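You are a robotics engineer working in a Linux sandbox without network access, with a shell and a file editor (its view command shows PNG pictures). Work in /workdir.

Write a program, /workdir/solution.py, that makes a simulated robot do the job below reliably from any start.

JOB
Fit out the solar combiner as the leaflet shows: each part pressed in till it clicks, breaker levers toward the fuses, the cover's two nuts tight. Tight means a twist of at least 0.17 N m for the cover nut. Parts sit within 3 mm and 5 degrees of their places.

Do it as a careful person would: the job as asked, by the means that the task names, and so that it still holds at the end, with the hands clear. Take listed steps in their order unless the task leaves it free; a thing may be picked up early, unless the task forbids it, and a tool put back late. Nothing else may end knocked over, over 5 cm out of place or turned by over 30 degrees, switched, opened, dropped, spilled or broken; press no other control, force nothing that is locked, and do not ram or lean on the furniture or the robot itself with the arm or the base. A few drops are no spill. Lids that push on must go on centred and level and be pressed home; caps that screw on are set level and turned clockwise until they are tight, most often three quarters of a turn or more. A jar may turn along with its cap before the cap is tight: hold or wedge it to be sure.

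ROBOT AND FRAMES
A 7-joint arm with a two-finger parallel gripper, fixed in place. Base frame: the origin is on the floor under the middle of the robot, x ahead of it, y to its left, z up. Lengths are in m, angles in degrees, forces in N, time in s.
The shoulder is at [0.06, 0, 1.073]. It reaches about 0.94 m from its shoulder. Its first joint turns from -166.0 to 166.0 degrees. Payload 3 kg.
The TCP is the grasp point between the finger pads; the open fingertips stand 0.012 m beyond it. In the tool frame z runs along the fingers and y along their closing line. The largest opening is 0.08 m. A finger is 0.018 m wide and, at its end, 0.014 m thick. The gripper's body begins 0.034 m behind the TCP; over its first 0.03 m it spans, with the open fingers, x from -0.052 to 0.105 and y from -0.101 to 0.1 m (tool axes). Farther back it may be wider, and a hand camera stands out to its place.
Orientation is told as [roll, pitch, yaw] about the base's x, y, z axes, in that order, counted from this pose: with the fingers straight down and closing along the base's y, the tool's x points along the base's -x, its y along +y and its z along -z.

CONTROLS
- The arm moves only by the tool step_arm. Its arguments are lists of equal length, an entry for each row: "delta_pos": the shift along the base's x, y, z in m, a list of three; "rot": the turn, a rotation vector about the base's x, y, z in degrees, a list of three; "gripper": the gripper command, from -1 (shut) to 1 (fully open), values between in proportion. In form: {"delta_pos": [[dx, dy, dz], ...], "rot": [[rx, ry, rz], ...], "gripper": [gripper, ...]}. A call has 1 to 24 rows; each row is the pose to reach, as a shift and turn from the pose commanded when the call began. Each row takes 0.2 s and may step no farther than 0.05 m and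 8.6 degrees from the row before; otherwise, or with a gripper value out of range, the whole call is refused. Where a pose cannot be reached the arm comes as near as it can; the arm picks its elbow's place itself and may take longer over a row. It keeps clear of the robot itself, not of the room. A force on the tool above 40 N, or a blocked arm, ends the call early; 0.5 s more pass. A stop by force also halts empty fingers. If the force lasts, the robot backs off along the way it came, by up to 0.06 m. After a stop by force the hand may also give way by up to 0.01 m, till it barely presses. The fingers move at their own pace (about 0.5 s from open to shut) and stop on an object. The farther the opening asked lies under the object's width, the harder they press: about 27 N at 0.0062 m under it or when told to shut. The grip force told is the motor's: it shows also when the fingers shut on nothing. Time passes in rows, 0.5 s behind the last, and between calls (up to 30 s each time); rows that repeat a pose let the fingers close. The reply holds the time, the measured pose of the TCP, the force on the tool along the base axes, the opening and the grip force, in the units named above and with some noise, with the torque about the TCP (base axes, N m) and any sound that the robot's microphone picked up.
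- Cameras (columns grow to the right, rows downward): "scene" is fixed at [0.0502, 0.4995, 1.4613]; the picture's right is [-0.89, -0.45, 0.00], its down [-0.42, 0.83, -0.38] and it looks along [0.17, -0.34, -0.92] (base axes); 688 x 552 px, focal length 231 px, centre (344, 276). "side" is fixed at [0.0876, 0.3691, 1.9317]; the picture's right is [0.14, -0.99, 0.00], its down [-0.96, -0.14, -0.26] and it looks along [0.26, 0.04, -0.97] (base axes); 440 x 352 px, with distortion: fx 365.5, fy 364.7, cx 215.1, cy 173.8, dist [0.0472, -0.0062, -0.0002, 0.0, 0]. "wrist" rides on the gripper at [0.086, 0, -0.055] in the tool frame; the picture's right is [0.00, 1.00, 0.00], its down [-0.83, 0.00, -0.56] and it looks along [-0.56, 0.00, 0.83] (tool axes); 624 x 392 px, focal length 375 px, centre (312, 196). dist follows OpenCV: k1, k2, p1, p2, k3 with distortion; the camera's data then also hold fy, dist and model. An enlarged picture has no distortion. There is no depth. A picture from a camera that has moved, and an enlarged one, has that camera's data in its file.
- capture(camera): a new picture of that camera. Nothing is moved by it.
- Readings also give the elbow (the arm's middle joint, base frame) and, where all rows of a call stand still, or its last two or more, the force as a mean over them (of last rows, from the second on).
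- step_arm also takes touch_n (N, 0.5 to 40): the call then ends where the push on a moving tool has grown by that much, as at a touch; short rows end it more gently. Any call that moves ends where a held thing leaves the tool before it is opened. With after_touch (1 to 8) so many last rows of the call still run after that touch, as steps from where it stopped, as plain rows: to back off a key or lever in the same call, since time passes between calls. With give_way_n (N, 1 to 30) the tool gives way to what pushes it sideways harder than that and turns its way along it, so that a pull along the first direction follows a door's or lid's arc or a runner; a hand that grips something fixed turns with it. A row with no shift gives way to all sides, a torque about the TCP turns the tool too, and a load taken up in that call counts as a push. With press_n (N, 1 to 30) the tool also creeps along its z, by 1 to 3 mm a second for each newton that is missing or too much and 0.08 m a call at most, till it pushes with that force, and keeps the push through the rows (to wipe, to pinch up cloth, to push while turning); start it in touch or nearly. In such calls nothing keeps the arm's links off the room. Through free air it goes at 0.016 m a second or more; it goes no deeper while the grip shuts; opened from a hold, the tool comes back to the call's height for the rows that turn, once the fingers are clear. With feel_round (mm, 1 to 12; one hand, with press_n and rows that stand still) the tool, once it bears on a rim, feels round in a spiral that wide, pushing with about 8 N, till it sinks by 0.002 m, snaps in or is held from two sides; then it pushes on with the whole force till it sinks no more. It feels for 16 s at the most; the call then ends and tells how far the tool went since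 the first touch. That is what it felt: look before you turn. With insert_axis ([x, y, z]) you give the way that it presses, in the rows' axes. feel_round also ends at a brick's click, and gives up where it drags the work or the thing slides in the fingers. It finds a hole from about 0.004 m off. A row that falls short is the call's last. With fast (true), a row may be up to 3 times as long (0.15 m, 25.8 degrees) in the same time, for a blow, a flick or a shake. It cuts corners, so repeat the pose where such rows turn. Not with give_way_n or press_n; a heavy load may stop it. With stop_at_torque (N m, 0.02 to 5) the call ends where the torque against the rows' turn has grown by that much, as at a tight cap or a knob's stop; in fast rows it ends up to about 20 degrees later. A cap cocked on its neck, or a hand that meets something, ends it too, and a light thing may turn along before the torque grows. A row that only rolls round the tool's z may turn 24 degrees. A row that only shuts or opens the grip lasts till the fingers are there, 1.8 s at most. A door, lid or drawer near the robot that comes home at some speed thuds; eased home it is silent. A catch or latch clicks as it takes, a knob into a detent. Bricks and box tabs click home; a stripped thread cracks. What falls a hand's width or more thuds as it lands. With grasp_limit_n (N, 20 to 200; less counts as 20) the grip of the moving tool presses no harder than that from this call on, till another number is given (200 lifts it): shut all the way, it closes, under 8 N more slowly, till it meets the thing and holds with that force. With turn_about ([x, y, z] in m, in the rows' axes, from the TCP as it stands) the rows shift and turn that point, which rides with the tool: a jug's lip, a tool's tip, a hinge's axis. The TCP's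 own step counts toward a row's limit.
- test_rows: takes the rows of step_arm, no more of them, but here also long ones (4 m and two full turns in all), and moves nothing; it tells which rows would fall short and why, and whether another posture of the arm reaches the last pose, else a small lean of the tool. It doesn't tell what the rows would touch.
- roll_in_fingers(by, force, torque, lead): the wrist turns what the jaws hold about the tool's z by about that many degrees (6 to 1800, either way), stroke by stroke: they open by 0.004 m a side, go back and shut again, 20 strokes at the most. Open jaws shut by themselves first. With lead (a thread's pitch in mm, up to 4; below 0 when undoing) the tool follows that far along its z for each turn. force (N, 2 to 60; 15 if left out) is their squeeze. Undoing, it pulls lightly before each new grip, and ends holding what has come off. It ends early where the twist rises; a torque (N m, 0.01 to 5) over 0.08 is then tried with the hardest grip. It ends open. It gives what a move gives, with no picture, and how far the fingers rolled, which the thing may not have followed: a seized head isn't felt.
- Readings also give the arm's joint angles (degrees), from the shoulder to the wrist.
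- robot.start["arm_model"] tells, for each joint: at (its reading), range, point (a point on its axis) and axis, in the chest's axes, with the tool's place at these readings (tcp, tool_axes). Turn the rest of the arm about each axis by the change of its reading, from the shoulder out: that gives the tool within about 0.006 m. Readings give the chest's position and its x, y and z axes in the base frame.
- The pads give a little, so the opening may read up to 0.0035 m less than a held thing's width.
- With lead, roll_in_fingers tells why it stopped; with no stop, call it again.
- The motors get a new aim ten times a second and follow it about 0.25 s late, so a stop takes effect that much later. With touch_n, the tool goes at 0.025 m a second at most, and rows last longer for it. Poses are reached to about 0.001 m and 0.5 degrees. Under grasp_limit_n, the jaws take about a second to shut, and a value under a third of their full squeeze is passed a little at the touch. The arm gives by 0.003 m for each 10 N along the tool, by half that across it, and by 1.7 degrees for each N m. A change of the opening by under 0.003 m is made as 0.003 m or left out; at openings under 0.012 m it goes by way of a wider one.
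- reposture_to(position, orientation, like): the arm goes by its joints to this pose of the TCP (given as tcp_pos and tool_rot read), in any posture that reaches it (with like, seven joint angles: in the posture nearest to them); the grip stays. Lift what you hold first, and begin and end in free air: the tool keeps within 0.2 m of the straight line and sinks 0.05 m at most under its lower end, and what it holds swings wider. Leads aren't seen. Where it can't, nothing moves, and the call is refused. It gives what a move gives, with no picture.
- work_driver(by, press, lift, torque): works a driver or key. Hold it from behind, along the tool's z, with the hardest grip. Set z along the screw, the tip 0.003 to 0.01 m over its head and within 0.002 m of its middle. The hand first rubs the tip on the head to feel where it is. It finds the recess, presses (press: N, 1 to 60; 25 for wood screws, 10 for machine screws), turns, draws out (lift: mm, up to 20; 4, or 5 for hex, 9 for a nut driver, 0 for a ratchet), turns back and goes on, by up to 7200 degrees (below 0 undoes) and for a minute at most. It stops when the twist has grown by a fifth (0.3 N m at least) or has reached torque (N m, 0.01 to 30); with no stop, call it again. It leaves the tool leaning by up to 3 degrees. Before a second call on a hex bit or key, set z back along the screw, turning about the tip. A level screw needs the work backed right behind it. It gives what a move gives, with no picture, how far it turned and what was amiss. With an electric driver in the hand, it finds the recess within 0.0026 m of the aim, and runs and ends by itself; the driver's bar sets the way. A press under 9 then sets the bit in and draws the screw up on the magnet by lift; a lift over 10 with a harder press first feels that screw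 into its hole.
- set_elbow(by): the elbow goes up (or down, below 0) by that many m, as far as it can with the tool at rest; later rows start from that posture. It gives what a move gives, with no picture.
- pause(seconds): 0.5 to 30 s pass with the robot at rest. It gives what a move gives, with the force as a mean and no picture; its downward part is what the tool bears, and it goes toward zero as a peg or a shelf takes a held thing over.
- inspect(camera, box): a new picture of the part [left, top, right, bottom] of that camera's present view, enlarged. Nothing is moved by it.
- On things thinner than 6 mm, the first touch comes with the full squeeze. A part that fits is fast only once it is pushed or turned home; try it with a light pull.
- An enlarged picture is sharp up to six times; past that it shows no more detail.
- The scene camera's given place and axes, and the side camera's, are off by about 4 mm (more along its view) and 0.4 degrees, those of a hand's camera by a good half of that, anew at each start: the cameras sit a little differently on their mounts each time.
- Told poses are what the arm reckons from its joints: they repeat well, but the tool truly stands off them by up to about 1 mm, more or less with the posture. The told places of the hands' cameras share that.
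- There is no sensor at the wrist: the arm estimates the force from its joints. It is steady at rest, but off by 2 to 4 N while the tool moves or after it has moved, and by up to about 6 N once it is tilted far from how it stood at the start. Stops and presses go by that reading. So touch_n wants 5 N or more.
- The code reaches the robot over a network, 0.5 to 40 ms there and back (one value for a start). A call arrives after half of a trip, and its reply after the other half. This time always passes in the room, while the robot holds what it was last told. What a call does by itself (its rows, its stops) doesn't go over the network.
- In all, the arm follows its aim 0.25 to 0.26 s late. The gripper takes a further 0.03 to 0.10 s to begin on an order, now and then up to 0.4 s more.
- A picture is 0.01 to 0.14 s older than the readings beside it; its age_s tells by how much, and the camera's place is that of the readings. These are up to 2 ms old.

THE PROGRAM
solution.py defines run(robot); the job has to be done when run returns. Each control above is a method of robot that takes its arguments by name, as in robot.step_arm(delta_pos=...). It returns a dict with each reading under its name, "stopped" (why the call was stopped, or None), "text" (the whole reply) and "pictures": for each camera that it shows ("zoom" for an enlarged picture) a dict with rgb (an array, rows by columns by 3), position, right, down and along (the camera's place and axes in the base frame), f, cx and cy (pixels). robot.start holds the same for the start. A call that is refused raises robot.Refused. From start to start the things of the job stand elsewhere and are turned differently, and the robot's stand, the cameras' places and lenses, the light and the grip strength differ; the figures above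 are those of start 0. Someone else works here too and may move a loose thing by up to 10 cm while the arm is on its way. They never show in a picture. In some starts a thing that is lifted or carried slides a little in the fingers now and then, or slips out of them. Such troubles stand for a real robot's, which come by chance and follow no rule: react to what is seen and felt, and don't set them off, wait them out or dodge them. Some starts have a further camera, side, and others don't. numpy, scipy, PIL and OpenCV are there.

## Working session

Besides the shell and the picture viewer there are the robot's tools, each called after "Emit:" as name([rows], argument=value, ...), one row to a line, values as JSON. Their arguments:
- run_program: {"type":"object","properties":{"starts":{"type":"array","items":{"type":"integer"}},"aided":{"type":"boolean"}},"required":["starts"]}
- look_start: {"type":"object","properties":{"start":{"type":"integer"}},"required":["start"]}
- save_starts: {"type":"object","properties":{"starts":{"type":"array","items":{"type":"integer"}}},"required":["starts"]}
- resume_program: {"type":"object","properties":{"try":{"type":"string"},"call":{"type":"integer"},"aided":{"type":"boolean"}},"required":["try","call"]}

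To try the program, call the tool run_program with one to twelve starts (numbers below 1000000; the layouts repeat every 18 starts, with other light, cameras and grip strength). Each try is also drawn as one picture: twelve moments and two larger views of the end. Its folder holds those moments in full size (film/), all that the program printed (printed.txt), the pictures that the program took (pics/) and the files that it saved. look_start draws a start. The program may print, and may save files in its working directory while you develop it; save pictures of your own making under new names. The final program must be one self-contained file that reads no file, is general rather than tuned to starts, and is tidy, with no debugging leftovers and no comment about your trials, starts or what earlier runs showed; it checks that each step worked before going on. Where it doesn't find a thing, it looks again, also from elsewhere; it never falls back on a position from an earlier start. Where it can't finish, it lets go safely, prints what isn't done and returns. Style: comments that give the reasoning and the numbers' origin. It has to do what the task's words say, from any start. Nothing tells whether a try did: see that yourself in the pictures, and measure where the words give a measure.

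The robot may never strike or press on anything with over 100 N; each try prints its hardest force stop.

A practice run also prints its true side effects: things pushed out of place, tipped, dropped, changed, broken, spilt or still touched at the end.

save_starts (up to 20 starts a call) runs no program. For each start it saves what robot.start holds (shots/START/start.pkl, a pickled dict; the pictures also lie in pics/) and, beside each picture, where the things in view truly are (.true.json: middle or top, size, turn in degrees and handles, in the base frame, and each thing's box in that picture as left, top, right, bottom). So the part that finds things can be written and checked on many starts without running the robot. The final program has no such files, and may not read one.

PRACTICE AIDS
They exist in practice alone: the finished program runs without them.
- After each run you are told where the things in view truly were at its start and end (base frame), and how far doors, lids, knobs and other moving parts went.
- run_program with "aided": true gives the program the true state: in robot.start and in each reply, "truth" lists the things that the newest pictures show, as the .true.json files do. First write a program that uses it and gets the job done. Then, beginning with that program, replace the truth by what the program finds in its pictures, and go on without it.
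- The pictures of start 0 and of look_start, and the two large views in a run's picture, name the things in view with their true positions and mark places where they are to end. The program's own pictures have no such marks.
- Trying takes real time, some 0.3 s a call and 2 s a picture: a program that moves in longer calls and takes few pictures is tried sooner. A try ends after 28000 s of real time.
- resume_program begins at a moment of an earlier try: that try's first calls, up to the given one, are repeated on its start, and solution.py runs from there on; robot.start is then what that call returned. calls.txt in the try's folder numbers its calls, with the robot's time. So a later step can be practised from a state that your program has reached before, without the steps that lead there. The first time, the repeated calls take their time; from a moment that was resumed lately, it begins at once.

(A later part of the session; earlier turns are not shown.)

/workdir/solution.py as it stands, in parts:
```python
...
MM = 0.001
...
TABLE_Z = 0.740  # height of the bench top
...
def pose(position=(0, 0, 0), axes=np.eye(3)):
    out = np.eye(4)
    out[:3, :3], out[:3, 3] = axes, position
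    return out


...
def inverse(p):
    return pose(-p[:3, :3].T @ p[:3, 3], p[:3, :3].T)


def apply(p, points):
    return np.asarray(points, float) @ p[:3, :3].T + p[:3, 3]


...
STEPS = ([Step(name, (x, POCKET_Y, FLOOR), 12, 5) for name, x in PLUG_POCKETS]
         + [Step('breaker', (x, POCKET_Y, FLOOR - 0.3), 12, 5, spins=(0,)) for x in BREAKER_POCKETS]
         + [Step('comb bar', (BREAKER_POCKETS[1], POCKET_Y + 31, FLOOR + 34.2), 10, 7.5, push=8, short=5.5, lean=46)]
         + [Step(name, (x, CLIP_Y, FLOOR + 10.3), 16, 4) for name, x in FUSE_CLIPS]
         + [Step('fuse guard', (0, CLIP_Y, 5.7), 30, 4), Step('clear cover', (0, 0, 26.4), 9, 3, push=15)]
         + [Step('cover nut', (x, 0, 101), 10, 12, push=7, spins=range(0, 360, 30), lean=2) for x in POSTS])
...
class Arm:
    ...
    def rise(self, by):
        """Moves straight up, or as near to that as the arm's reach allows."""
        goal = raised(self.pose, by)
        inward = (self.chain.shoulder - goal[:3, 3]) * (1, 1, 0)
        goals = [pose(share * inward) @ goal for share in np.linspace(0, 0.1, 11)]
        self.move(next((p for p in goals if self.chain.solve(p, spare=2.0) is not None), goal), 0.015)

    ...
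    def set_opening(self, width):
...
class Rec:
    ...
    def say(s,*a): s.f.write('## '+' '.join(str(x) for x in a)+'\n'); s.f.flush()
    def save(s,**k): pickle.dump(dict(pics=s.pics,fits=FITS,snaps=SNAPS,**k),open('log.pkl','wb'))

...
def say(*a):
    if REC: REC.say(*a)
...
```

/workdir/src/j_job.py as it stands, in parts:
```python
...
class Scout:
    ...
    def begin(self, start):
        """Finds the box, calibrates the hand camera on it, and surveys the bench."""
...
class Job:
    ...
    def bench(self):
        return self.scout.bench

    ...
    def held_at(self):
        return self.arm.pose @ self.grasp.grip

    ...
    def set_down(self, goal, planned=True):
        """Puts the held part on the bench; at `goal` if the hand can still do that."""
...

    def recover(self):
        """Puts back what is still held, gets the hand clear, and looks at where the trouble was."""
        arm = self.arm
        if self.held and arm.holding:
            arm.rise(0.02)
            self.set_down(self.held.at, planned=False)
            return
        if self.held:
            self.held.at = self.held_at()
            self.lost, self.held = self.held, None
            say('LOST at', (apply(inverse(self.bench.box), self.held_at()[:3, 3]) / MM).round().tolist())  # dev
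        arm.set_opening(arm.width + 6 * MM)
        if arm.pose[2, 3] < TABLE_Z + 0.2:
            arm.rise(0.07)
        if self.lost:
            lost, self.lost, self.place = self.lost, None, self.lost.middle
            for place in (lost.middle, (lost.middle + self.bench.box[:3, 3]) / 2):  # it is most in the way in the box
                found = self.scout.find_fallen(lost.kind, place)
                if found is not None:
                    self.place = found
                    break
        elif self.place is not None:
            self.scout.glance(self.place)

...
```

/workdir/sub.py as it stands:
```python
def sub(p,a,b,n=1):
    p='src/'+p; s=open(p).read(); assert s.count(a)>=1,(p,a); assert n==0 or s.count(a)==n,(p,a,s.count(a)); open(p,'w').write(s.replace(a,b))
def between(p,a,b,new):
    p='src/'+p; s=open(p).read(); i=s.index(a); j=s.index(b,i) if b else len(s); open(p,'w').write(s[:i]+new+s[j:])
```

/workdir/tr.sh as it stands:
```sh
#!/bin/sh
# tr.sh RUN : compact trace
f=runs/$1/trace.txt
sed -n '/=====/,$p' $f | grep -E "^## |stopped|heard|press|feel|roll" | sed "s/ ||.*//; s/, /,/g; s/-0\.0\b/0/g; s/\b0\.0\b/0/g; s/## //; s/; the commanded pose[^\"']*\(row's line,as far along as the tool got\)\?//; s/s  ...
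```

```bash
cd /workdir && for s in 34 35; do echo "#### $s"; grep -n -E "DROP|FAILED|HUNT|TROUBLE|NOPLAN|=====" runs/023_start$s/trace.txt | grep -v "slipped out" | cut -c1-170; done | head -150
```

```text
#### 34
32:## ===== 0 red plug 141
69:## DROP red plug [-67.0, 40.0, 90.0] pic 19
132:## DROP red plug [-140.0, 36.0, 57.0] pic 32
185:## ===== 1 green plug 417
202:## DROP green plug [-224.0, -7.0, 60.0] pic 48
246:## DROP green plug [-217.0, -6.0, 38.0] pic 58
258:## HUNT green plug (np.float64(0.36), '[-241.8, 34.5, 10.0][93.8, -94.2, 116.2]', 'true-est [-0.8, -1.5, 2.4] z 0.749 tilt 90')
322:## TROUBLE the hand stopped 11 mm and 0 degrees short
359:## HUNT green plug (0.61, '[-155.7, 76.7, 20.7][-66.2, -91.1, -107.0]', 'true-est [-0.3, -0.7, 0.2] z 0.761 tilt 90')
415:## TROUBLE the hand stopped 11 mm and 1 degrees short
446:## TROUBLE the hand stopped 11 mm and 1 degrees short
476:## TROUBLE the hand stopped 11 mm and 1 degrees short
507:## TROUBLE the hand stopped 11 mm and 0 degrees short
508:## FAILED 1 the hand stopped 11 mm and 0 degrees short
518:## ===== 2 red plug 1587
549:## HUNT red plug (0.62, '[-51.5, 39.3, 36.2][-125.3, -3.8, -123.9]', 'true-est [-0.7, 0.0, -0.1] z 0.776 tilt 90')
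600:## ===== 3 breaker 1952
636:## ===== 4 breaker 1983
652:## DROP breaker [174.0, -26.0, 100.0] pic 147
666:## NOPLAN breaker
698:## ===== 5 breaker 2127
702:## NOPLAN breaker
706:## NOPLAN breaker
798:## ===== 6 comb bar 2284
813:## DROP comb bar [-200.0, -143.0, 51.0] pic 178
825:## HUNT comb bar (0.36, '[-332.6, -103.5, 23.6][-104.4, -100.5, 37.5]', 'true-est [120.2, -70.1, -1.6] z 0.746 tilt 90')
832:## HUNT comb bar (0.45, '[-277.1, -100.3, 2.8][-31.0, 13.9, -85.9]', 'true-est [39.8, -76.6, -15.7] z 0.746 tilt 90')
871:## ===== 7 blue fuse 3465
906:## ===== 8 yellow fuse 3488
925:## DROP yellow fuse [-15.0, -53.0, 67.0] pic 199
936:## HUNT yellow fuse (0.71, '[-16.1, -69.5, 31.0][-1.8, 32.9, 177.0]', 'true-est [0.1, -0.1, -0.2] z 0.771 tilt 22')
989:## ===== 9 yellow fuse 3569
1026:## ===== 10 blue fuse 3592
1060:## ===== 11 fuse guard 3615
1096:## ===== 12 clear cover 3642
1107:## TROUBLE the fingers missed the clear cover
1125:## DROP clear cover [167.0, 19.0, 129.0] pic 235
1135:## HUNT clear cover (0.79, '[232.4, 37.0, 16.5][-11.9, -4.7, -177.8]', 'true-est [-0.8, 1.6, 0.6] z 0.804 tilt 8')
1170:## ===== 13 cover nut 3711
1185:## DROP cover nut [-233.0, 21.0, 73.0] pic 247
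1243:## ===== 14 cover nut 3820
1258:## DROP cover nut [-104.0, 179.0, 58.0] pic 259
1270:## HUNT cover nut (0.4, '[-25.9, 259.9, 81.2][0.6, 19.5, -80.2]', 'true-est [-144.0, -31.5, -80.7] z 0.752 tilt 180')
1277:## HUNT cover nut (0.39, '[12.5, 39.2, 119.3][50.6, 29.7, -56.6]', 'true-est [-116.2, -29.6, -14.1] z 0.852 tilt 0')
1309:## TROUBLE the cover nut lies on something
1324:## TROUBLE the fingers met something on the way to the cover nut
1346:## DROP cover nut [-243.0, 67.0, 53.0] pic 278
1358:## HUNT cover nut (np.float64(0.3), '[-73.8, 73.0, 32.9][-45.0, -30.4, 122.7]', 'true-est [-21.8, -72.0, 70.3] z 0.852 tilt 0')
1366:## HUNT cover nut (np.float64(0.39), '[-225.6, 87.5, 7.8][68.9, 31.4, -114.5]', 'true-est [-11.3, -7.6, -1.6] z 0.752 tilt 180')
1375:## TROUBLE the cover nut lies on something
1452:## TROUBLE the nut does not get tight
1462:## HUNT cover nut (0.6, '[63.8, 3.4, 111.3][-9.5, -125.3, 120.2]', 'true-est [-0.3, -0.6, -0.0] z 0.851 tilt 90')
1466:## NOPLAN cover nut
1470:## TROUBLE the cover nut cannot be reached
1478:## NOPLAN cover nut
1482:## TROUBLE the cover nut cannot be reached
1483:## FAILED 14 the cover nut cannot be reached
#### 35
21:## ===== 0 red plug 97
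74:## ===== 1 green plug 162
108:## DROP green plug [-291.0, -132.0, 29.0] pic 26
130:## TROUBLE the green plug is not where it was
189:## ===== 2 red plug 514
246:## ===== 3 breaker 615
281:## ===== 4 breaker 671
295:## DROP breaker [127.0, -23.0, 130.0] pic 62
336:## ===== 5 breaker 815
352:## DROP breaker [67.0, 40.0, 91.0] pic 74
363:## HUNT breaker (0.67, '[190.1, 66.6, 7.7][-1.3, -64.4, -2.5]', 'true-est [-1.1, -0.6, -0.9] z 0.763 tilt 65')
378:## DROP breaker [209.0, 51.0, 86.0] pic 80
457:## ===== 6 comb bar 1235
472:## DROP comb bar [-267.0, -50.0, 52.0] pic 98
483:## HUNT comb bar (0.33, '[-235.6, -24.1, 1.5][-96.7, -35.0, 142.1]', 'true-est [8.6, 10.9, 17.4] z 0.766 tilt 91')
490:## HUNT comb bar (0.31, '[-229.0, -73.8, 51.4][-37.9, 8.2, -118.0]', 'true-est [-28.8, 51.2, -44.1] z 0.766 tilt 91')
525:## HUNT comb bar (0.34, '[-215.2, -50.8, 0.4][-46.0, -30.6, 54.4]', 'true-est [-16.1, 23.7, 12.2] z 0.766 tilt 91')
532:## HUNT comb bar (0.35, '[-151.9, -77.3, 67.3][-29.8, -40.3, 6.3]', 'true-est [-80.9, 48.9, -55.6] z 0.766 tilt 91')
533:## TROUBLE no comb bar is to be seen
568:## HUNT comb bar (0.28, '[-228.7, -46.4, 1.8][-4.1, 26.2, -118.5]', 'true-est [-23.2, 33.5, 3.7] z 0.766 tilt 91')
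575:## HUNT comb bar (np.float64(0.38), '[-159.6, -46.1, 87.9][-91.7, -36.9, 141.5]', 'true-est [-67.7, 33.0, -69.7] z 0.766 tilt 91')
576:## TROUBLE no comb bar is to be seen
612:## HUNT comb bar (0.28, '[-256.8, -53.4, -3.4][-90.0, -7.0, 115.7]', 'true-est [29.9, 28.4, 22.5] z 0.766 tilt 91')
619:## HUNT comb bar (np.float64(0.35), '[-160.5, -43.6, 90.4][102.1, 61.2, -117.2]', 'true-est [-69.6, 38.3, -64.7] z 0.766 tilt 91')
620:## TROUBLE no comb bar is to be seen
655:## HUNT comb bar (0.32, '[-215.7, -67.4, 38.5][-139.7, -83.0, 14.1]', 'true-est [-24.7, 44.6, 7.7] z 0.766 tilt 91')
662:## HUNT comb bar (np.float64(0.44), '[-143.4, -55.1, 101.1][-92.8, -47.1, 142.0]', 'true-est [-84.5, 44.5, -81.9] z 0.766 tilt 91')
663:## TROUBLE no comb bar is to be seen
699:## HUNT comb bar (0.33, '[-214.5, -67.8, 38.1][-136.0, -81.3, 15.4]', 'true-est [-24.8, 44.1, 7.5] z 0.766 tilt 91')
706:## HUNT comb bar (np.float64(0.42), '[-143.5, -55.0, 101.7][-93.0, -47.0, 141.7]', 'true-est [-84.3, 44.3, -82.5] z 0.766 tilt 91')
707:## TROUBLE no comb bar is to be seen
743:## HUNT comb bar (0.29, '[-267.3, -60.1, -8.6][-2.0, -46.2, 144.6]', 'true-est [24.2, 52.6, 16.3] z 0.766 tilt 91')
750:## HUNT comb bar (np.float64(0.34), '[-38.5, -67.5, 27.6][49.3, -91.9, 90.6]', 'true-est [-207.5, 70.0, -2.0] z 0.766 tilt 91')
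751:## TROUBLE no comb bar is to be seen
787:## HUNT comb bar (0.31, '[-247.1, -32.5, -15.5][-32.9, 13.4, -111.8]', 'true-est [-10.3, 11.3, 22.3] z 0.766 tilt 91')
794:## HUNT comb bar (0.34, '[-149.9, -79.5, 70.2][-30.4, -39.7, 7.4]', 'true-est [-82.9, 51.1, -58.4] z 0.766 tilt 91')
795:## TROUBLE no comb bar is to be seen
796:## FAILED 6 no comb bar is to be seen
800:## ===== 7 blue fuse 4193
815:## DROP blue fuse [-167.0, -41.0, 72.0] pic 241
838:## TROUBLE stopped in row 1: the force on the tool passed its limit at 42 N (the readings are from after the stop); the commanded pose is now the measured one
852:## TROUBLE the blue fuse lies on something
866:## TROUBLE the fingers met something on the way to the blue fuse
882:## TROUBLE the fingers met something on the way to the blue fuse
900:## DROP blue fuse [-114.0, -52.0, 132.0] pic 259
945:## ===== 8 yellow fuse 4332
979:## ===== 9 yellow fuse 4350
996:## DROP yellow fuse [-220.0, 80.0, 27.0] pic 277
1007:## HUNT yellow fuse (np.float64(0.44), '[-209.5, 77.0, 10.0][47.5, 75.7, 111.1]', 'true-est [-6.8, 4.8, -3.2] z 0.747 tilt 1')
1049:## ===== 10 blue fuse 4420
1080:## HUNT blue fuse None
1081:## TROUBLE no blue fuse is to be seen
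1113:## HUNT blue fuse None
1114:## TROUBLE no blue fuse is to be seen
1146:## HUNT blue fuse None
1147:## TROUBLE no blue fuse is to be seen
1180:## HUNT blue fuse None
1181:## TROUBLE no blue fuse is to be seen
1213:## HUNT blue fuse None
1214:## TROUBLE no blue fuse is to be seen
1247:## HUNT blue fuse None
1248:## TROUBLE no blue fuse is to be seen
1281:## HUNT blue fuse None
1282:## TROUBLE no blue fuse is to be seen
1314:## HUNT blue fuse None
1315:## TROUBLE no blue fuse is to be seen
1316:## FAILED 10 no blue fuse is to be seen
1318:## ===== 11 fuse guard 4692
1357:## ===== 12 clear cover 4715
1393:## DROP clear cover [250.0, 66.0, 131.0] pic 422
1403:## HUNT clear cover (0.73, '[263.4, 67.7, 18.5][3.7, 6.4, 45.1]', 'true-est [0.2, -0.2, -1.7] z 0.804 tilt 6')
1438:## ===== 13 cover nut 4763
1487:## ===== 14 cover nut 4824
1505:## DROP cover nut [-198.0, 122.0, 95.0] pic 440
1533:## DROP cover nut [103.0, -0.0, 137.0] pic 446
1545:## HUNT cover nut (0.68, '[84.2, 16.7, 100.2][1.0, -1.2, 45.0]', 'true-est [-0.6, 0.3, -0.4] z 0.852 tilt 0')
```

```bash
cd /workdir && cat sn.py t31.py t32.py pv.py fv.py; cat src/c_shape.py | head -130
```

```text
# helpers: rebuild the bench from a snap
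from t4 import *
def from_snap(run,i):
    D=loadrun(run); S=D['snaps'][i]; s=int(run.split('start')[1])
    B=Bench(D['box']); B.leaflet=S['leaflet']
    B.things=[Thing(KINDS[n],at,sc) for n,at,sc in S['things']]; B.fitted=[Thing(KINDS[n],at,sc) for n,at,sc in S['fitted']]
    B.things=[t for t in B.things if t is B.things[S["thing"]] or t.score>CONFIRMED or not t.kind.holds or B.lacking(t.kind)>0 or setattr(t,"at",shift(9,9)) or 1]
    PL=Planner(Chain(start(s%18)),B); PL.ground=S['ground']
    return B,PL,B.things[S['thing']],STEPS[S['step']]
def loc(B,t): return (t.kind.name,round(float(t.score),2),(apply(inverse(B.box),t.middle)/MM).round().tolist())
from sn import *
run=sys.argv[1]
for i in map(int,sys.argv[2:]):
    B,PL,th,st=from_snap(run,i); t0=time.time(); out=[loc(B,th),(inverse(B.box)@th.at)[:3,:3].round(2).tolist()]
    for k in range(4):
        mv=PL.next_move(th,st)
        if not mv: out.append('FAIL'); break
        g,goal,last=mv; out.append(f'{round(lean_of(g.tool(th.at)))}>{round(lean_of(g.tool(goal)))} w{round(g.width/MM)}'); th.at=th.kind.levelled(goal,TABLE_Z)
        if last: break
    print(i,out,round(time.time()-t0))
from sn import *
def why(PL,th,leans=range(-45,71,5),holds=None):
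    kind=th.kind; lying=kind.squared(th.at); obstacles=PL.obstacles(th); B=PL.bench
    names={id(BOX):'box',id(LEAFLET):'leaf',id(WALLS):'wall',id(PL.column[0]):'col',**{id(k.bulk):k.name.split()[-1][:4] for k in KINDS.values()}}
    beneath=[o for o in obstacles if gap(kind.bulk,lying,*o)<2*MM]
    for rank,(line,width,point) in enumerate(kind.holds):
        if abs(lying[2,:3]@line)>.7 or (holds and rank not in holds): continue
        for side in both(1):
            row=[]
            for lean in leans:
                p=apply(lying,point); tool=tool_across(p,side*lying[:3,:3]@line)@turn('y',lean)@shift(z=-PAD_MIDDLE)
                t=above_bench(tool,fingers(width+8*MM),beneath+[(kind.bulk,lying)],p)
                if t is None: row.append('low'); continue
                if gap(BODY,t,kind.bulk,lying)<ROOM: row.append('self'); continue
                g,n=min((min(gap(BODY,t,*o),gap(fingers(width+5*MM),t,*o)+3*MM),names[id(o[0])]) for o in obstacles)
                if g<ROOM: row.append(f'{n}{g/MM:.0f}'); continue
                if PL.chain.solve(t) is None: row.append('ik'); continue
                if PL.strain(t,obstacles) is None: row.append('arm'); continue
                row.append(f'OK{lean}')
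            print(rank,side,' '.join(row))
if __name__=='__main__':
    B,PL,th,st=from_snap(sys.argv[1],int(sys.argv[2])); print([loc(B,t) for t in B.things if np.linalg.norm(t.middle-th.middle)<.25])
    why(PL,th,range(-40,71,10))
# pv.py RUN i j k ... -> v/p.png montage of the run's pictures
import sys,numpy as np,cv2
from ds import loadrun
D=loadrun(sys.argv[1]); ims=[]
for a in sys.argv[2:]:
    im=D['pics'][int(a)]['rgb'][...,::-1].copy(); im=cv2.resize(im,(624,392)); cv2.putText(im,a,(5,20),0,.7,(0,255,255),2); ims.append(im)
n=2 if len(ims)<=4 else 3
while len(ims)%n and len(ims)>1: ims.append(ims[0]*0)
cv2.imwrite('v/p.png',np.vstack([np.hstack(ims[k:k+n]) for k in range(0,len(ims),n)]))
# fv.py RUN [list | fit indices...] : overlays of logged fits (green = after, red = before)
import sys
from t4 import *
def fitpic(D,f):
    p=D['pics'][f['pic']]; return Picture(p,D['mount'],None,[(fingers(p['width']),toolof(p))])
def overlay(P,sh,ats,size=(620,400),gamma=.7):
    pts=[P.project(apply(at,sh.point[sh.edges(at,P.eye)])) for at in ats]; a=np.vstack(pts); a=a[P.shows(a,-10)]
    lo,hi=a.min(0)-12,a.max(0)+12; k=min(size[0]/(hi-lo)[0],size[1]/(hi-lo)[1]); c=(lo+hi)/2
    M=np.array([[k,0,size[0]/2-k*c[0]],[0,k,size[1]/2-k*c[1]]])
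    im=cv2.warpAffine((255*(P.rgb[...,::-1].clip(0,255)/255)**gamma).astype(np.uint8),M,size,flags=cv2.INTER_CUBIC)
    for q,col in zip(pts,[(0,255,0),(255,0,255)]):
        for x,y in q*k+M[:,2]: cv2.circle(im,(round(x),round(y)),1,col,-1)
    return im
def sheet(ims,n=3):
    while len(ims)%n and len(ims)>n: ims.append(ims[0]*0)
    cv2.imwrite('v/p.png',np.vstack([np.hstack(ims[k:k+n]) for k in range(0,len(ims),n)]))
if __name__=='__main__':
    D=loadrun(sys.argv[1])
    if len(sys.argv)==2: print(' '.join(f"{i}:{f['what'][0]}{(f['kind'] or '')[-4:]}" for i,f in enumerate(D['fits']) if f['what']!='box'))
    else:
        ims=[]
        for i in map(int,sys.argv[2:]):
            f=D['fits'][i]; im=overlay(fitpic(D,f),KINDS[f['kind']].shape if f['kind'] else BOX,[f['after']]); cv2.putText(im,str(i),(5,20),0,.7,(0,255,255),2); ims.append(im)
        sheet(ims)


# ---------------------------------------------------------------- shapes

def block(x, y, z, colour=None, bevel=(0, 0)):
    """A block from its three ranges; bevel cuts its lower and its upper rim."""
    rings = [(z[0], bevel[0]), (z[0] + bevel[0], 0), (z[1] - bevel[1], 0), (z[1], bevel[1])]
    return [(a, b, h) for h, cut in rings for a in (x[0] + cut, x[1] - cut) for b in (y[0] + cut, y[1] - cut)], colour


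def round_bar(diameter, span, colour=None, centre=(0, 0), axis='z'):
    angles = np.arange(24) * np.pi / 12
    ring = np.c_[np.cos(angles), np.sin(angles)] * diameter / 2 + centre
    return [(a, b, h) if axis == 'z' else (a, h, b) for h in span for a, b in ring], colour


def joined(first, second):
    """The convex solid that spans two others."""
    return first[0] + second[0], first[1]


def patch(x, y, z, colour=None, facing=UP):
    """A printed rectangle: a range along two axes, one number along the axis that it faces."""
    a, b, c, d = itertools.product(*(v if np.ndim(v) else (v,) for v in (x, y, z)))
    return np.array([a, b, d, c], float), colour, np.array(facing, float)


def disc(diameter, x, y, z, colour=None):
    return np.array(round_bar(diameter, (z,), centre=(x, y))[0])[::2], colour, UP


class Shape:
    """Convex solids and flat prints, with samples along their edges and on their coloured faces."""

    def __init__(self, solids, prints=(), spacing=2.5, solid_edges=True):
        self.planes, self.solids, rows, self.coats = [], [], [], {}
        for corners, colour in solids:
            hull = ConvexHull(np.unique(np.array(corners, float), axis=0) * MM)
            self.planes.append(np.unique(hull.equations.round(6), axis=0))
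            self.solids.append(hull.points[hull.vertices])
            for face, others in enumerate(hull.neighbors if solid_edges else ()):
                n1 = hull.equations[face, :3]
                self._coat(colour, hull.points[hull.simplices[face]], n1)
                for k, other in enumerate(others):
                    n2 = hull.equations[other, :3]
                    if face < other and n1 @ n2 < 0.999:
                        a, b = hull.points[np.delete(hull.simplices[face], k)]
                        rows += self._along(a, b, n1, n2, n1 @ n2 < 0.8, spacing)
        for corners, colour, normal in prints:
            for a, b in zip(corners * MM, np.roll(corners, -1, 0) * MM):
                rows += self._along(a, b, normal, normal, True, spacing)
                self._coat(colour, np.array([a, b, corners.mean(0) * MM]), normal)
        self.point, self.tangent, self.n1, self.n2, self.crease = (
            [np.array(column) for column in zip(*rows)] if rows else [None] * 5)
        self.coats = {colour: [np.array(column) for column in zip(*spots)] for colour, spots in self.coats.items()}
        self.pieces = [(np.array(part[0]) * MM, part[1]) for part in (*solids, *prints)]
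        self.parts = {colour: np.concatenate([p for p, own in self.pieces if own == colour]) for colour in self.coats}
        self.corners = np.concatenate(self.solids)
        self.firsts = np.cumsum([0] + [len(s) for s in self.solids[:-1]])
        self.low, self.high = self.corners.min(0), self.corners.max(0)
        self.middle, self.radius = (self.low + self.high) / 2, np.linalg.norm(self.high - self.low) / 2

    @staticmethod
    def _along(a, b, n1, n2, crease, spacing):
        length = np.linalg.norm(b - a)
        count = int(round(length / (spacing * MM))) or int(length > MM)
        return [(a + (b - a) * (k + 1) / (count + 1), (b - a) / length, n1, n2, crease) for k in range(count)]

    def _coat(self, colour, triangle, normal):
        area = np.linalg.norm(np.cross(triangle[1] - triangle[0], triangle[2] - triangle[0])) / 2
        if colour and area > 4 * MM * MM:
            n = int(np.clip(np.sqrt(area) / (7 * MM), 0, 4))
            shares = np.array([(i, j, n - i - j) for i in range(n + 1) for j in range(n + 1 - i)]) + 0.6
            spots = shares @ triangle / (n + 1.8)
            self.coats.setdefault(colour, []).extend((p, normal * area / len(spots)) for p in spots)

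    def distance(self, points):
        """How far points (own frame) lie outside; never more than the true distance."""
        return np.min([(points @ p[:, :3].T + p[:, 3]).max(1) for p in self.planes], axis=0)

    def hides(self, points, eye, grown=-0.3 * MM):
        """Which lines of sight (own frame) pass through the shape."""
        hidden, sight = np.zeros(len(points), bool), eye - points
        nearest = np.clip(((self.middle - points) * sight).sum(1) / (sight ** 2).sum(1), 0, 1)
        near = np.linalg.norm(points + nearest[:, None] * sight - self.middle, axis=1) < self.radius + 3 * MM
        for p in self.planes if near.any() else ():
            depth, rate = points[near] @ p[:, :3].T + p[:, 3] - grown, sight[near] @ p[:, :3].T
            when = -depth / np.where(np.abs(rate) < 1e-12, 1e-12, rate)
            enter, leave = np.where(rate < 0, when, 0).max(1), np.where(rate >= 0, when, 1).min(1)
            hidden[near] |= np.maximum(enter, 0) < np.minimum(leave, 1)
        return hidden

    def edges(self, at, eye):
        """Indices of the edge samples that show from `eye`: outline, creases and prints."""
        eye = apply(inverse(at), eye)
        sight = eye - self.point
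        sight /= np.linalg.norm(sight, axis=1)[:, None]
        c1, c2 = (sight * self.n1).sum(1), (sight * self.n2).sum(1)
        index = np.flatnonzero((c1 * c2 < 0) | (self.crease & (np.minimum(c1, c2) > 0.12)))
        return index[~self.hides(self.point[index], eye)]

    def faces(self, at, eye):
        """For each colour: the points of that colour that show from `eye`, and the area that each stands for."""
        own_eye = apply(inverse(at), eye)
        for colour, (points, areas) in self.coats.items():
            sight = own_eye - points
            weight = (sight * areas).sum(1) / np.linalg.norm(sight, axis=1)
            seen = weight > 0
            seen[seen] = ~self.hides(points[seen], own_eye)
            yield colour, apply(at, points[seen]), weight[seen]


def gap(first, first_at, second, second_at):
    """The clearance between two shapes, from their extents along separating axes; never more than it truly is."""
    between = inverse(first_at) @ second_at
    rough = np.linalg.norm(apply(between, second.middle) - first.middle) - first.radius - second.radius
    if rough > 0.03:
        return rough
    own, other = np.eye(3), between[:3, :3].T
    axes = np.r_[own, other, np.cross(own[:, None], other).reshape(9, 3), [apply(between, second.middle) * (1, 1, 0)]]
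    length = np.linalg.norm(axes, axis=1)
    axes = axes[length > 0.01] / length[length > 0.01, None]
    a, b = first.corners @ axes.T, apply(between, second.corners) @ axes.T
    ahead = np.minimum.reduceat(b, second.firsts) - np.maximum.reduceat(a, first.firsts)[:, None]
    behind = np.minimum.reduceat(a, first.firsts)[:, None] - np.maximum.reduceat(b, second.firsts)
    return float(np.maximum(ahead, behind).max(2).min())
```

```bash
cd /workdir && cat src/a_head.py src/e_vision.py src/f_fit.py
```

```text
"""Fits out the solar combiner in the leaflet's order.

Surge plugs (red, green, red), breakers, comb bar, fuses (blue, yellow, yellow,
blue), fuse guard, clear cover, cover nuts.

Everything is located by fitting edge models to the hand camera's pictures. Just
before a part goes in, part and box are measured in one picture, so the errors of
the camera and of the arm cancel and a slide in the fingers is allowed for.

Poses are 4 x 4 matrices. Lengths are in m (shapes are given in mm), angles in degrees.
"""
import functools
import itertools
import re

import cv2
import numpy as np
from scipy.spatial import ConvexHull
from scipy.spatial.transform import Rotation

MM = 0.001
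UP = np.array([0.0, 0.0, 1.0])
TABLE_Z = 0.740  # height of the bench top


class Trouble(Exception):
    """A step did not work out; the message says what was seen or felt."""


# ---------------------------------------------------------------- poses

def pose(position=(0, 0, 0), axes=np.eye(3)):
    out = np.eye(4)
    out[:3, :3], out[:3, 3] = axes, position
    return out


def shift(x=0.0, y=0.0, z=0.0):
    return pose((x, y, z))


def turn(axis, degrees):
    i, j = {'x': (1, 2), 'y': (2, 0), 'z': (0, 1)}[axis]
    out, c, s = np.eye(4), np.cos(np.radians(degrees)), np.sin(np.radians(degrees))
    out[i, i], out[i, j], out[j, i], out[j, j] = c, -s, s, c
    return out


def twist(v):
    """Pose from a shift (m) and a rotation vector (rad)."""
    return pose(v[:3], Rotation.from_rotvec(v[3:6]).as_matrix())


def inverse(p):
    return pose(-p[:3, :3].T @ p[:3, 3], p[:3, :3].T)


def apply(p, points):
    return np.asarray(points, float) @ p[:3, :3].T + p[:3, 3]


def heading(v):
    return float(np.degrees(np.arctan2(v[1], v[0])))


def wrap(degrees, period=360.0):
    return (degrees + period / 2) % period - period / 2


def turn_between(a, b):
    """Rotation vector (degrees, base axes) that takes pose a to pose b."""
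    return Rotation.from_matrix(b[:3, :3] @ a[:3, :3].T).as_rotvec(degrees=True)


def apart(a, b):
    """Distance and angle between two poses."""
    return float(np.linalg.norm(a[:3, 3] - b[:3, 3])), float(np.linalg.norm(turn_between(a, b)))


def raised(p, by):
    return shift(z=by) @ p


def at_height(p, z):
    return raised(p, z - p[2, 3])


FINGERS_DOWN = turn('y', 180)


def tool_pose(position, yaw, lean=0.0):
    """Fingers down. A lean above 0 lifts the camera's side, about the closing line."""
    return pose(position) @ turn('z', yaw) @ turn('y', lean) @ FINGERS_DOWN


def tool_yaw(p):
    return heading(p[:3, 1]) - 90


# ---------------------------------------------------------------- pictures

def ramp(value, low, high):
    return np.clip((value - low) / (high - low), 0, 1)


def grey_of(rgb):
    """The colour cast: the median tint of the pixels that are nearly grey, as most of the room is."""
    pixels = np.asarray(rgb, np.float32)[::3, ::3].reshape(-1, 3) + 1
    tint = pixels / pixels.mean(1, keepdims=True)
    plain = (np.ptp(tint, axis=1) < 0.3) & (pixels.mean(1) > 25) & (pixels.max(1) < 245)
    return np.median(tint[plain], axis=0) if plain.sum() > 50 else np.ones(3, np.float32)


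# The kit's colours in the plane (log red/green, log green/blue): hue, its spread and the least strength.
HUES = {'red': (0, 12, 0.20), 'orange': (40, 12, 0.42), 'copper': (40, 15, 0.12), 'wood': (51, 10, 0.14),
        'yellow': (79, 9, 0.26), 'green': (139, 20, 0.12), 'blue': (-115, 20, 0.12)}


class Picture:
    """A picture with its camera. `mount` corrects the told camera pose, in the camera's own axes.

    blockers: (shape, pose) of what stands in the way of the view.
    """

    def __init__(self, data, mount=np.eye(4), grey=None, blockers=()):
        axes = Rotation.from_matrix(np.c_[data['right'], data['down'], data['along']]).as_matrix()
        self.told = pose(data['position'], axes)
        self.focus = np.array([data['f'], data.get('fy', data['f'])])
        self.centre = np.array([data['cx'], data['cy']]) - 0.5
        self.bend = data.get('dist', (0, 0))[:2]
        self.rgb = cv2.GaussianBlur(np.asarray(data['rgb'], np.float32), (0, 0), 0.8)
        self.grey = grey_of(self.rgb) if grey is None else grey
        self.size = np.array(self.rgb.shape[1::-1])
        self.blockers, self.line_maps = list(blockers), {}
        self.remount(mount)

    def remount(self, mount):
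        self.pose = self.told @ mount
        self.eye = self.pose[:3, 3]

    def project(self, points):
        local = (np.asarray(points) - self.eye) @ self.pose[:3, :3]
        flat = local[..., :2] / np.maximum(local[..., 2:], 1e-3)
        r2 = np.minimum((flat ** 2).sum(-1, keepdims=True), 2.0)
        return flat * (1 + self.bend[0] * r2 + self.bend[1] * r2 ** 2) * self.focus + self.centre

    def point_at(self, pixel, z):
        """Where the hand camera's line of sight through a pixel has height z."""
        ray = self.pose[:3, :3] @ np.r_[(pixel - self.centre) / self.focus, 1]
        return self.eye + ray * (z - self.eye[2]) / min(ray[2], -0.05)

    def scale(self, points):
        """Pixels per metre at these points."""
        return self.focus[0] / np.maximum((np.asarray(points) - self.eye) @ self.pose[:3, 2], 1e-3)

    def shows(self, pixels, border=2):
        return ((pixels >= border) & (pixels <= self.size - 1 - border)).all(-1)

    def sample(self, pixels, image):
        grid = np.clip(pixels, -9, 9999).astype(np.float32).reshape(-1, pixels.shape[-2], 2)
        values = cv2.remap(image, grid, None, cv2.INTER_LINEAR, borderMode=cv2.BORDER_REPLICATE)
        return values.reshape(pixels.shape[:-1] + values.shape[2:])

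    def unblocked(self, points, blockers=()):
        seen = self.shows(self.project(points), 4)
        for shape, where in self.blockers + list(blockers):
            back = inverse(where)
            seen[seen] = ~shape.hides(apply(back, points[seen]), apply(back, self.eye), grown=1.5 * MM)
        return seen

    def share_seen(self, shape, at, blockers=()):
        """The share of a shape's edges that nothing hides."""
        return self.unblocked(apply(at, shape.point[shape.edges(at, self.eye)]), blockers).mean()

    def colours(self):
        """How much each pixel looks like each of the kit's colours, 0 to 1."""
        logs = np.log(self.rgb / self.grey + 12).astype(np.float32)  # the offset calms the grain in dark places
        warm, sunny = logs[..., 0] - logs[..., 1], logs[..., 1] - logs[..., 2]
        hue, strength = np.degrees(np.arctan2(sunny, warm)), np.hypot(warm, sunny)
        maps = {name: ramp(np.abs(wrap(hue - middle)), spread + 9, spread) * ramp(strength, least, least + 0.12)
                for name, (middle, spread, least) in HUES.items()}
        maps['wood'] *= ramp(strength, 0.62, 0.52)
        maps['plain'] = ramp(strength, 0.24, 0.12)
        # Dark and pale are told against the surroundings, since the light falls off along the bench.
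        light = logs.mean(2)
        around = cv2.medianBlur(cv2.resize(light * 40, None, fx=0.25, fy=0.25).astype(np.uint8), 31)
        light -= cv2.resize(around, tuple(self.size)).astype(np.float32) / 40
        maps['dark'] = maps['plain'] * ramp(light, -0.12, -0.40)
        maps['pale'] = maps['plain'] * ramp(light, -0.60, 0.15)
        return maps

    def lines(self, colour):
        """The direction of edges as a vector at twice their angle, about 1 long on the sharpest edge nearby."""
        if colour not in self.line_maps:
            layers = np.dstack([np.sqrt(self.rgb + 8), cv2.GaussianBlur(self.colours[colour], (0, 0), 0.8) * 2.5])
            dx, dy = (cv2.Sobel(layers, -1, *order) / 8 for order in ((1, 0), (0, 1)))
            xx, yy, xy = (dx * dx).sum(2), (dy * dy).sum(2), (dx * dy).sum(2)
            sharpest = cv2.dilate(xx + yy, np.ones((5, 5), np.uint8)) + 0.25 ** 2
            self.line_maps[colour] = 1.4 * cv2.GaussianBlur(np.dstack([xx - yy, 2 * xy]) / sharpest[..., None], (0, 0), 1)
        return self.line_maps[colour]

    def outside(self, shapes, colour=None):
        """A map that is 0 on and just around these shapes, or their pieces of one colour, and 1 elsewhere."""
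        free = np.ones(self.rgb.shape[:2], np.float32)
        for shape, at in shapes:
            for corners in [corners for corners, own in shape.pieces if colour in (None, own)]:
                outline = cv2.convexHull(self.project(apply(at, corners)).clip(-5000, 5000).round().astype(np.int32))
                cv2.fillConvexPoly(free, outline, 0)
                cv2.polylines(free, [outline], True, 0, 5)
        return free

    def colour_match(self, shape, at, offsets=np.zeros((1, 2)), blockers=()):
        """How well a shape's colours are borne out (0 to 1), for each of some shifts in pixels."""
        matches = []
        for colour, points, weight in shape.faces(at, self.eye):
            seen = self.unblocked(points, blockers)
            if seen.any():
                values = self.sample(self.project(points[seen]) + offsets[:, None], self.colours[colour])
                matches.append(values @ weight[seen] / weight[seen].sum())
        return np.mean(matches, axis=0) if matches else np.zeros(len(offsets))

    def line_match(self, shape, at, offsets, colour):
        """How well a shape's edges are borne out (0 to 1), for each of some shifts in pixels."""
        index = shape.edges(at, self.eye)[::2]
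        points = apply(at, shape.point[index])
        pixels = self.project(points)
        dx, dy = (self.project(points + shape.tangent[index] @ at[:3, :3].T * MM) - pixels).T
        wanted = np.c_[dy * dy - dx * dx, -2 * dx * dy] * (self.shows(pixels) / (dx * dx + dy * dy + 1e-9))[:, None]
        found = self.sample(pixels + offsets[:, None], self.lines(colour)).reshape(len(offsets), -1)
        return (found @ wanted.ravel().astype(np.float32)).clip(0) / len(index)

    def outline_match(self, shape, at, offsets, colour):
        """How well a colour stops at the outline of a shape's part of that colour (0 to 1), for each shift."""
        outline = cv2.convexHull(self.project(apply(at, shape.parts[colour])).astype(np.float32))[:, 0]
        sides = np.roll(outline, -1, 0) - outline
        lengths = np.linalg.norm(sides, axis=1) + 1e-6
        ends = np.cumsum(lengths)
        along = (np.arange(32) + 0.5) / 32 * ends[-1]
        k = np.searchsorted(ends, along)
        pixels = outline[k] + sides[k] * (1 + (along - ends[k]) / lengths[k])[:, None]
        outward = 2 * sides[k, ::-1] * (1, -1) / lengths[k, None]
        inner, outer = (self.sample(pixels + side * outward + offsets[:, None], self.colours[colour]) for side in both(1))
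        return (inner - outer).mean(1).clip(0)

    def likeliest(self, shape, poses, span, colour):
        """Tries these poses, each slid by up to `span` m along the bench. Returns the few that match best."""
        scale = self.scale(apply(poses[0], shape.middle))
        steps = np.linspace(-span, span, 2 * int(span / max(2 * MM, 1.5 / scale)) + 3) * scale
        offsets = np.array(list(itertools.product(steps, steps)))
        scores = [self.line_match(shape, at, offsets, colour) for at in poses]
        if colour != 'dark':  # shadows run on from dark things
            scores = [(score + self.outline_match(shape, at, offsets, colour)) / 2 for score, at in zip(scores, poses)]
        finds = []
        for score, at in sorted(zip(scores, poses), key=lambda pair: -pair[0].max())[:6]:
            likely = np.argsort(-score)[:30]
            score = score[likely] * (0.3 + 0.7 * self.colour_match(shape, at, offsets[likely]))
            finds += [(value, at, offsets[k]) for value, k in zip(score, likely)]
        finds.sort(key=lambda find: -find[0])
        chosen = []
        for value, at, offset in finds:
            if value < max(0.15, 0.8 * finds[0][0]) or len(chosen) == 3:
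                break
            middle = apply(at, shape.middle)
            at = pose(self.point_at(self.project(middle) + offset, middle[2]) - middle) @ at
            if all(np.abs(apply(at - other, shape.corners)).max() > 3.5 * MM for other in chosen):
                chosen.append(at)
        return chosen

    def spread_out(self, colour, width, free):
        """A colour's map, blurred to suit patches `width` m wide; the same with a peak on each patch; and the blur."""
        sigma = 0.4 * width * self.scale(self.point_at(self.centre, TABLE_Z))
        level = cv2.GaussianBlur(self.colours[colour] * free * self.outside(self.blockers), (0, 0), sigma)
        return level, level + cv2.GaussianBlur(level, (0, 0), 1.5 * sigma), sigma

    def patches(self, colour, width, known):
        """The middles (pixels) of patches of a colour, about `width` m wide or more, that no known shape explains."""
        level, height, sigma = self.spread_out(colour, width, self.outside(known))
        window = np.ones((2 * int(2 * sigma) + 1,) * 2, np.uint8)
        rows, columns = np.nonzero((height >= cv2.dilate(height, window)) & (level > 0.3))
        return np.c_[columns, rows][np.argsort(-level[rows, columns])].astype(float)


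BOX_MATCH = 0.75  # the box's marks match by 0.9 and more, other things by 0.6 at most


def spot_box(picture):
    """Looks for the box's row of colour marks. Returns how well it matches (0 to 1) and the box's pose."""
    step = 2.5 * MM
    xs, ys = np.arange(-0.5, 1.0, step), np.arange(-1.0, 1.0, step)
    pixels = picture.project(np.dstack(np.broadcast_arrays(xs[None], ys[:, None], TABLE_Z + FLOOR * MM)))
    maps = {colour: cv2.GaussianBlur(picture.sample(pixels, picture.colours[colour]) * picture.shows(pixels), (0, 0), 1.2)
            for colour in ('red', 'green', 'blue', 'yellow', 'plain')}  # blurred, so that the best match is a peak
    marks = [(kind.split()[0], x, CLIP_Y + dy, 1.0) for kind, x in FUSE_CLIPS for dy in both(5)]
    marks += [(kind.split()[0], x, 8, 1.0) for kind, x in PLUG_POCKETS]
    marks += [('plain', x, CLIP_Y, 0.5) for x in (-80, -32, 0, 32, 80)] + [('plain', x, -12, 0.5) for x in (-40, 0, 40)]
    rows, columns = np.nonzero(maps['yellow'] > 0.3)
    best = (0.0, np.eye(4))
    for yaw in range(0, 360, 3) if len(rows) else ():
        for anchor in both(16):  # either yellow mark
            score = 0
            for colour, x, y, weight in marks:
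                dx, dy, _ = np.round(apply(turn('z', yaw), [x - anchor, y - CLIP_Y, 0]) * MM / step).astype(int)
                score = score + weight * maps[colour][np.clip(rows + dy, 0, len(ys) - 1),
                                                      np.clip(columns + dx, 0, len(xs) - 1)]
            k = np.argmax(score)
            match = float(score[k]) / sum(mark[3] for mark in marks)
            if match > best[0]:
                best = (match, shift(xs[columns[k]], ys[rows[k]], TABLE_Z) @ turn('z', yaw)
                        @ shift(-anchor * MM, -CLIP_Y * MM))
    return best


def spot_leaflet(pictures, box):
    """Looks behind the box for a sheet that is lighter than the bench. Returns how well it matches, and its pose."""
    along, up = np.linspace(-195, 195, 20), np.linspace(20, 150, 6)
    inside, outside = (np.array([(x, bottom, 0) for x in along] + [(x, y, 0) for x in both(side) for y in up]) * MM
                       for bottom, side in ((6, 203), (-14, 222)))
    places = np.array(list(itertools.product(range(-300, 301, 10), range(120, 330, 6), [0]))) * MM
    lights = [np.where(p.outside(p.blockers + [(BOX, box)]), np.log(p.rgb.mean(2) + 12), np.nan) for p in pictures]
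    lights = [cv2.copyMakeBorder(light[1:-1, 1:-1], 1, 1, 1, 1, cv2.BORDER_CONSTANT, value=np.nan) for light in lights]
    best = (0.0, None)
    for yaw in range(-30, 31, 2):
        leaning = turn('z', yaw) @ LEAFLET_LEAN
        points = [apply(box, places[:, None] + apply(leaning, side)) for side in (inside, outside)]
        step = np.array([p.sample(p.project(points[0]), light) - p.sample(p.project(points[1]), light)
                         for p, light in zip(pictures, lights)])
        score = (np.nansum((step / 0.3).clip(-1, 1), axis=0) / np.isfinite(step).sum(0).clip(1)).mean(1)
        if score.max() > best[0]:
            best = (float(score.max()), box @ pose(places[score.argmax()]) @ leaning)
    return best


# ---------------------------------------------------------------- fitting shapes to pictures

class Edges:
    """The steps in colour that a picture shows across a shape's edges, within `reach` of where they are expected."""

    def __init__(self, picture, shape, at, reach, blockers=()):
        index = shape.edges(at, picture.eye)
        points = apply(at, shape.point[index])
        pixels, scale = picture.project(points), picture.scale(points)
        along = picture.project(points + shape.tangent[index] @ at[:3, :3].T * MM) - pixels
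        length = np.linalg.norm(along, axis=1)
        keep = picture.unblocked(points, blockers) & (length > 0.25 * scale * MM)
        self.picture, self.own, self.pixels, self.scale = picture, shape.point[index[keep]], pixels[keep], scale[keep]
        along = along[keep] / length[keep, None]
        self.normal = np.c_[-along[:, 1], along[:, 0]]
        if not len(self):
            self.offsets = self.strength = np.zeros((0, 1))
            return
        half = int(np.ceil(reach * np.median(self.scale) * 2)) + 5
        steps = np.arange(-half, half + 1) * 0.5
        line = self.pixels[:, None] + steps[:, None] * self.normal[:, None]
        profile = np.mean([picture.sample(line + k * along[:, None], picture.rgb) for k in (-1.5, 0, 1.5)], axis=0)
        profile = np.sqrt(profile + 8)  # evens out the contrast between light and shade
        slope = np.linalg.norm(profile[:, 4:] - profile[:, :-4], axis=2)
        left, mid, right = slope[:, :-2], slope[:, 1:-1], slope[:, 2:]
        peak = (mid >= left) & (mid > right)
        self.offsets = steps[3:-3] + 0.25 * np.clip((left - right) / np.minimum(left + right - 2 * mid, -1e-6), -2, 2)
        # Grain gives slopes up to about 0.25; the ripples that sharpening leaves beside a step are discounted.
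        rival = cv2.dilate(mid, np.ones((1, 15), np.uint8))
        self.strength = peak * mid ** 2 / (mid ** 2 + 0.5 ** 2) * np.clip(2.5 * mid / (rival + 1e-6) - 0.5, 0, 1)

    def __len__(self):
        return len(self.own)

    def misses(self, at, spread):
        """For each sample: how far (m) the likeliest step lies from the edge, and how much it is trusted."""
        here = ((self.picture.project(apply(at, self.own)) - self.pixels) * self.normal).sum(1)
        miss = (self.offsets - here[:, None]) / self.scale[:, None]
        spread = np.maximum(spread, 0.6 / self.scale)[:, None]
        trust = self.strength * np.exp(-0.5 * (miss / spread) ** 2)
        rows, best = np.arange(len(self)), trust.argmax(1)
        return miss[rows, best], trust[rows, best]

    def gradient(self, at):
        """The samples, and the direction in space that moves each across its edge in the picture."""
        points, axes = apply(at, self.own), self.picture.pose[:3, :3]
        local = (points - self.picture.eye) @ axes
        return points, np.c_[self.normal, -(self.normal * local[:, :2]).sum(1) / local[:, 2]] @ axes.T


ON_BENCH = (20, 20, 0.7, 1.0, 1.0, 20)  # freedom (mm and degrees) of a thing that rests on the bench
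TUMBLED = (20, 20, 20, 15, 15, 15)  # that of one which may lie on anything
EDGE_NOISE = 0.4 * MM
INDEPENDENT = 40  # the errors of neighbouring samples go together, so a fit's samples count as this many at most


def fit(shape, at, pictures, freedom=ON_BENCH, reach=3.0, axes=np.eye(3), blockers=()):
    """Moves a shape onto its edges in the pictures, from up to `reach` mm off.

    freedom: how far it may plausibly be shifted along (mm) and turned about (degrees) each of `axes`.
    Returns the pose and the share of its visible edges that the pictures bear out.
    """
    frame = pose(apply(at, shape.middle), axes)
    start, moved = inverse(frame) @ at, np.zeros(6)
    stiffness = np.diag(1 / np.r_[np.array(freedom[:3]) * MM, np.radians(freedom[3:])] ** 2)
    spread = reach * MM * 0.7
    while True:
        found = [e for e in (Edges(p, shape, at, 2 * spread, blockers) for p in pictures) if len(e)]
        count = sum(map(len, found))
        if count < 12:
            return at, 0.0
        for _ in range(4):
            normal, right = stiffness.copy(), -stiffness @ moved
            for edges in found:
                miss, trust = edges.misses(at, spread)
                points, across = edges.gradient(at)
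                rows = np.c_[across @ axes, np.cross(points - apply(at, shape.middle), across) @ axes]
                weighted = rows.T * trust * min(1, INDEPENDENT / count) / max(EDGE_NOISE, spread / 2) ** 2
                normal, right = normal + weighted @ rows, right + weighted @ miss
            moved = moved + np.linalg.solve(normal, right)
            at = frame @ twist(moved) @ start
        if spread < 0.5 * MM:
            return at, float(np.concatenate([e.misses(at, 0.5 * MM)[1] for e in found]).mean())
        spread *= 0.55


def calibrate(box, pictures):
    """Finds the box's pose and the hand camera's mounting error from views of the box from several places.

    Each view may be a little off by itself too, as the arm's reckoning is.
    Returns the box's pose and the mount's correction.
    """
    views = []
    for picture in pictures:
        match, at = spot_box(picture)
        if match > BOX_MATCH and apart(at, box)[0] < 0.03:
            at, quality = fit(BOX, at, [picture], (10, 10, 4, 0.4, 0.4, 5))
            edges = Edges(picture, BOX, at, MM)
            miss, trust = edges.misses(at, 0.4 * MM)
            if quality > 0.6:
                views.append((edges, edges.pixels + (miss * edges.scale)[:, None] * edges.normal,
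                              np.sqrt(trust) / EDGE_NOISE / edges.scale))
    if len(views) < 2:
        raise Trouble('the box does not show clearly in the hand camera')
    # Box: free on the bench. Mount and views: as far off as the robot's description allows.
    sigma = np.r_[0.05, 0.05, 0.5 * MM, 1e-4, 1e-4, 0.2, [2.5 * MM] * 3, [0.004] * 3,
                  ([0.3 * MM] * 3 + [0.0007] * 3) * len(views)]

    def residuals(v):
        out = [v / sigma]
        for k, (edges, target, weight) in enumerate(views):
            edges.picture.remount(twist(v[6:12]) @ twist(v[12 + 6 * k:]))
            pixels = edges.picture.project(apply(box @ twist(v[:6]), edges.own))
            out.append(((pixels - target) * edges.normal).sum(1) * weight)
        return np.concatenate(out)

    v = np.zeros(len(sigma))
    for _ in range(4):
        now = residuals(v)
        jacobian = np.array([(residuals(v + d) - now) / 1e-6 for d in 1e-6 * np.eye(len(v))]).T
        v -= np.linalg.lstsq(jacobian, now, rcond=None)[0]
    for picture in pictures:
        picture.remount(twist(v[6:12]))
    return box @ twist(v[:6]), twist(v[6:12])
```

```bash
cd /workdir && cat > src/k_run.py <<'EOF'


def run(robot):
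    job, stop = Job(robot), None
    try:
        job.scout.begin(robot.start)
        while len(job.bench.fitted) < len(STEPS):
            job.do(STEPS[len(job.bench.fitted):])
    except Trouble as trouble:
        stop = trouble
    try:
        job.withdraw()
    except Trouble as trouble:
        print(f'The hand could not be got clear: {trouble}.')
    if stop:
        left = STEPS[len(job.bench.fitted) if job.bench else 0:]
        print(f'Stopped, as {stop}. Not done: {", ".join(step.kind.name for step in left)}.')
    else:
        print('The combiner is fitted out.')
EOF
cat > final.sh <<'EOF'
#!/bin/sh
# the self-contained program, without development lines
cd /workdir
cat src/[a-w]_*.py | grep -v '# dev$' > solution.py
python3 -c "import ast;ast.parse(open('solution.py').read())"
python3 -m pyflakes solution.py 2>/dev/null; wc -l solution.py; awk 'length>125' solution.py | wc -l
EOF
chmod +x final.sh
python3 - <<'EOF'
from sub import *
sub('src/j_job.py','''    def recover(self):
        """Puts back what is still held, gets the hand clear, and looks at where the trouble was."""
        arm = self.arm
        if self.held and arm.holding:
            arm.rise(0.02)
            self.set_down(self.held.at, planned=False)
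            return
        if self.held:
            self.held.at = self.held_at()
            self.lost, self.held = self.held, None
            say('LOST at', (apply(inverse(self.bench.box), self.held_at()[:3, 3]) / MM).round().tolist())  # dev
        arm.set_opening(arm.width + 6 * MM)
        if arm.pose[2, 3] < TABLE_Z + 0.2:
            arm.rise(0.07)
        if self.lost:
''','''    def withdraw(self):
        """Puts back what is still held and gets the hand clear."""
        arm = self.arm
        if self.held and arm.holding:
            arm.rise(0.02)
            self.set_down(self.held.at, planned=False)
            return
        if self.held:
            self.held.at = self.held_at()
            self.lost, self.held = self.held, None
            say('LOST at', (apply(inverse(self.bench.box), self.held_at()[:3, 3]) / MM).round().tolist())  # dev
        arm.set_opening(arm.width + 6 * MM)
        if arm.pose[2, 3] < TABLE_Z + 0.2:
            arm.rise(0.07)

    def recover(self):
        """Gets the hand clear, and looks at where the trouble was."""
        self.withdraw()
        if self.lost:
''')
EOF
cat > src/e4.py <<'EOF'
import traceback
_run=run; _do=Job.do; _init=Job.__init__; T0=time.time()
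def do(self,steps):
    say('=====',len(self.bench.fitted),steps[0].kind.name,round(time.time()-T0)); return _do(self,steps)
def init(self,robot): _init(self,robot); REC.job=self
Job.do=do; Job.__init__=init
def run(robot):
    global REC
    REC=robot=Rec(robot)
    try: _run(robot)
    except Exception as e:
        say('END',traceback.format_exc()); print('END',repr(e)[:150])
    robot.save(box=REC.job.bench.box,mount=REC.job.arm.mount)
EOF
./final.sh; grep -n "say(\|keep(\|snap(" solution.py; cat ts.sh
```

```text
2129 solution.py
5
#!/bin/sh
# ts.sh RUN... : only the unusual lines
for r in "$@"; do echo "--- $r $(tail -1 runs/$r/printed.txt | cut -c1-100)"
sh tr.sh $r ${W:-170} | sed "s/'stops so far: [0-9]*,the hardest at [0-9]* N',\?//" | grep -vE "^box|^hover|^grip [0-9. ]+ \[|^examined|^top|^left|^down.*True|touch_n': (6|7|15|26)|heard: snap|^move [a-z ]* -?[01] -?[01] [0-9]* True" | awk '/^=====/{h=$0;next} {if(h){printf "%s: ",substr(h,7);h=""} print}' | grep -vE "^[0-9]+ (red|green) plug [0-9]+: move|^move (red|green) plug|^[0-9 a-z]*:? ?move comb|comb bar [0-9]+: move|PUSHED [-0-9.]* True"
done
Traceback (most recent call last):
  File "<stdin>", line 2, in <module>
  File "/workdir/sub.py", line 2, in sub
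    p='src/'+p; s=open(p).read(); assert s.count(a)>=1,(p,a); assert n==0 or s.count(a)==n,(p,a,s.count(a)); open(p,'w').write(s.replace(a,b))
                  ~~~~^^^
FileNotFoundError: [Errno 2] No such file or directory: 'src/src/j_job.py'
```

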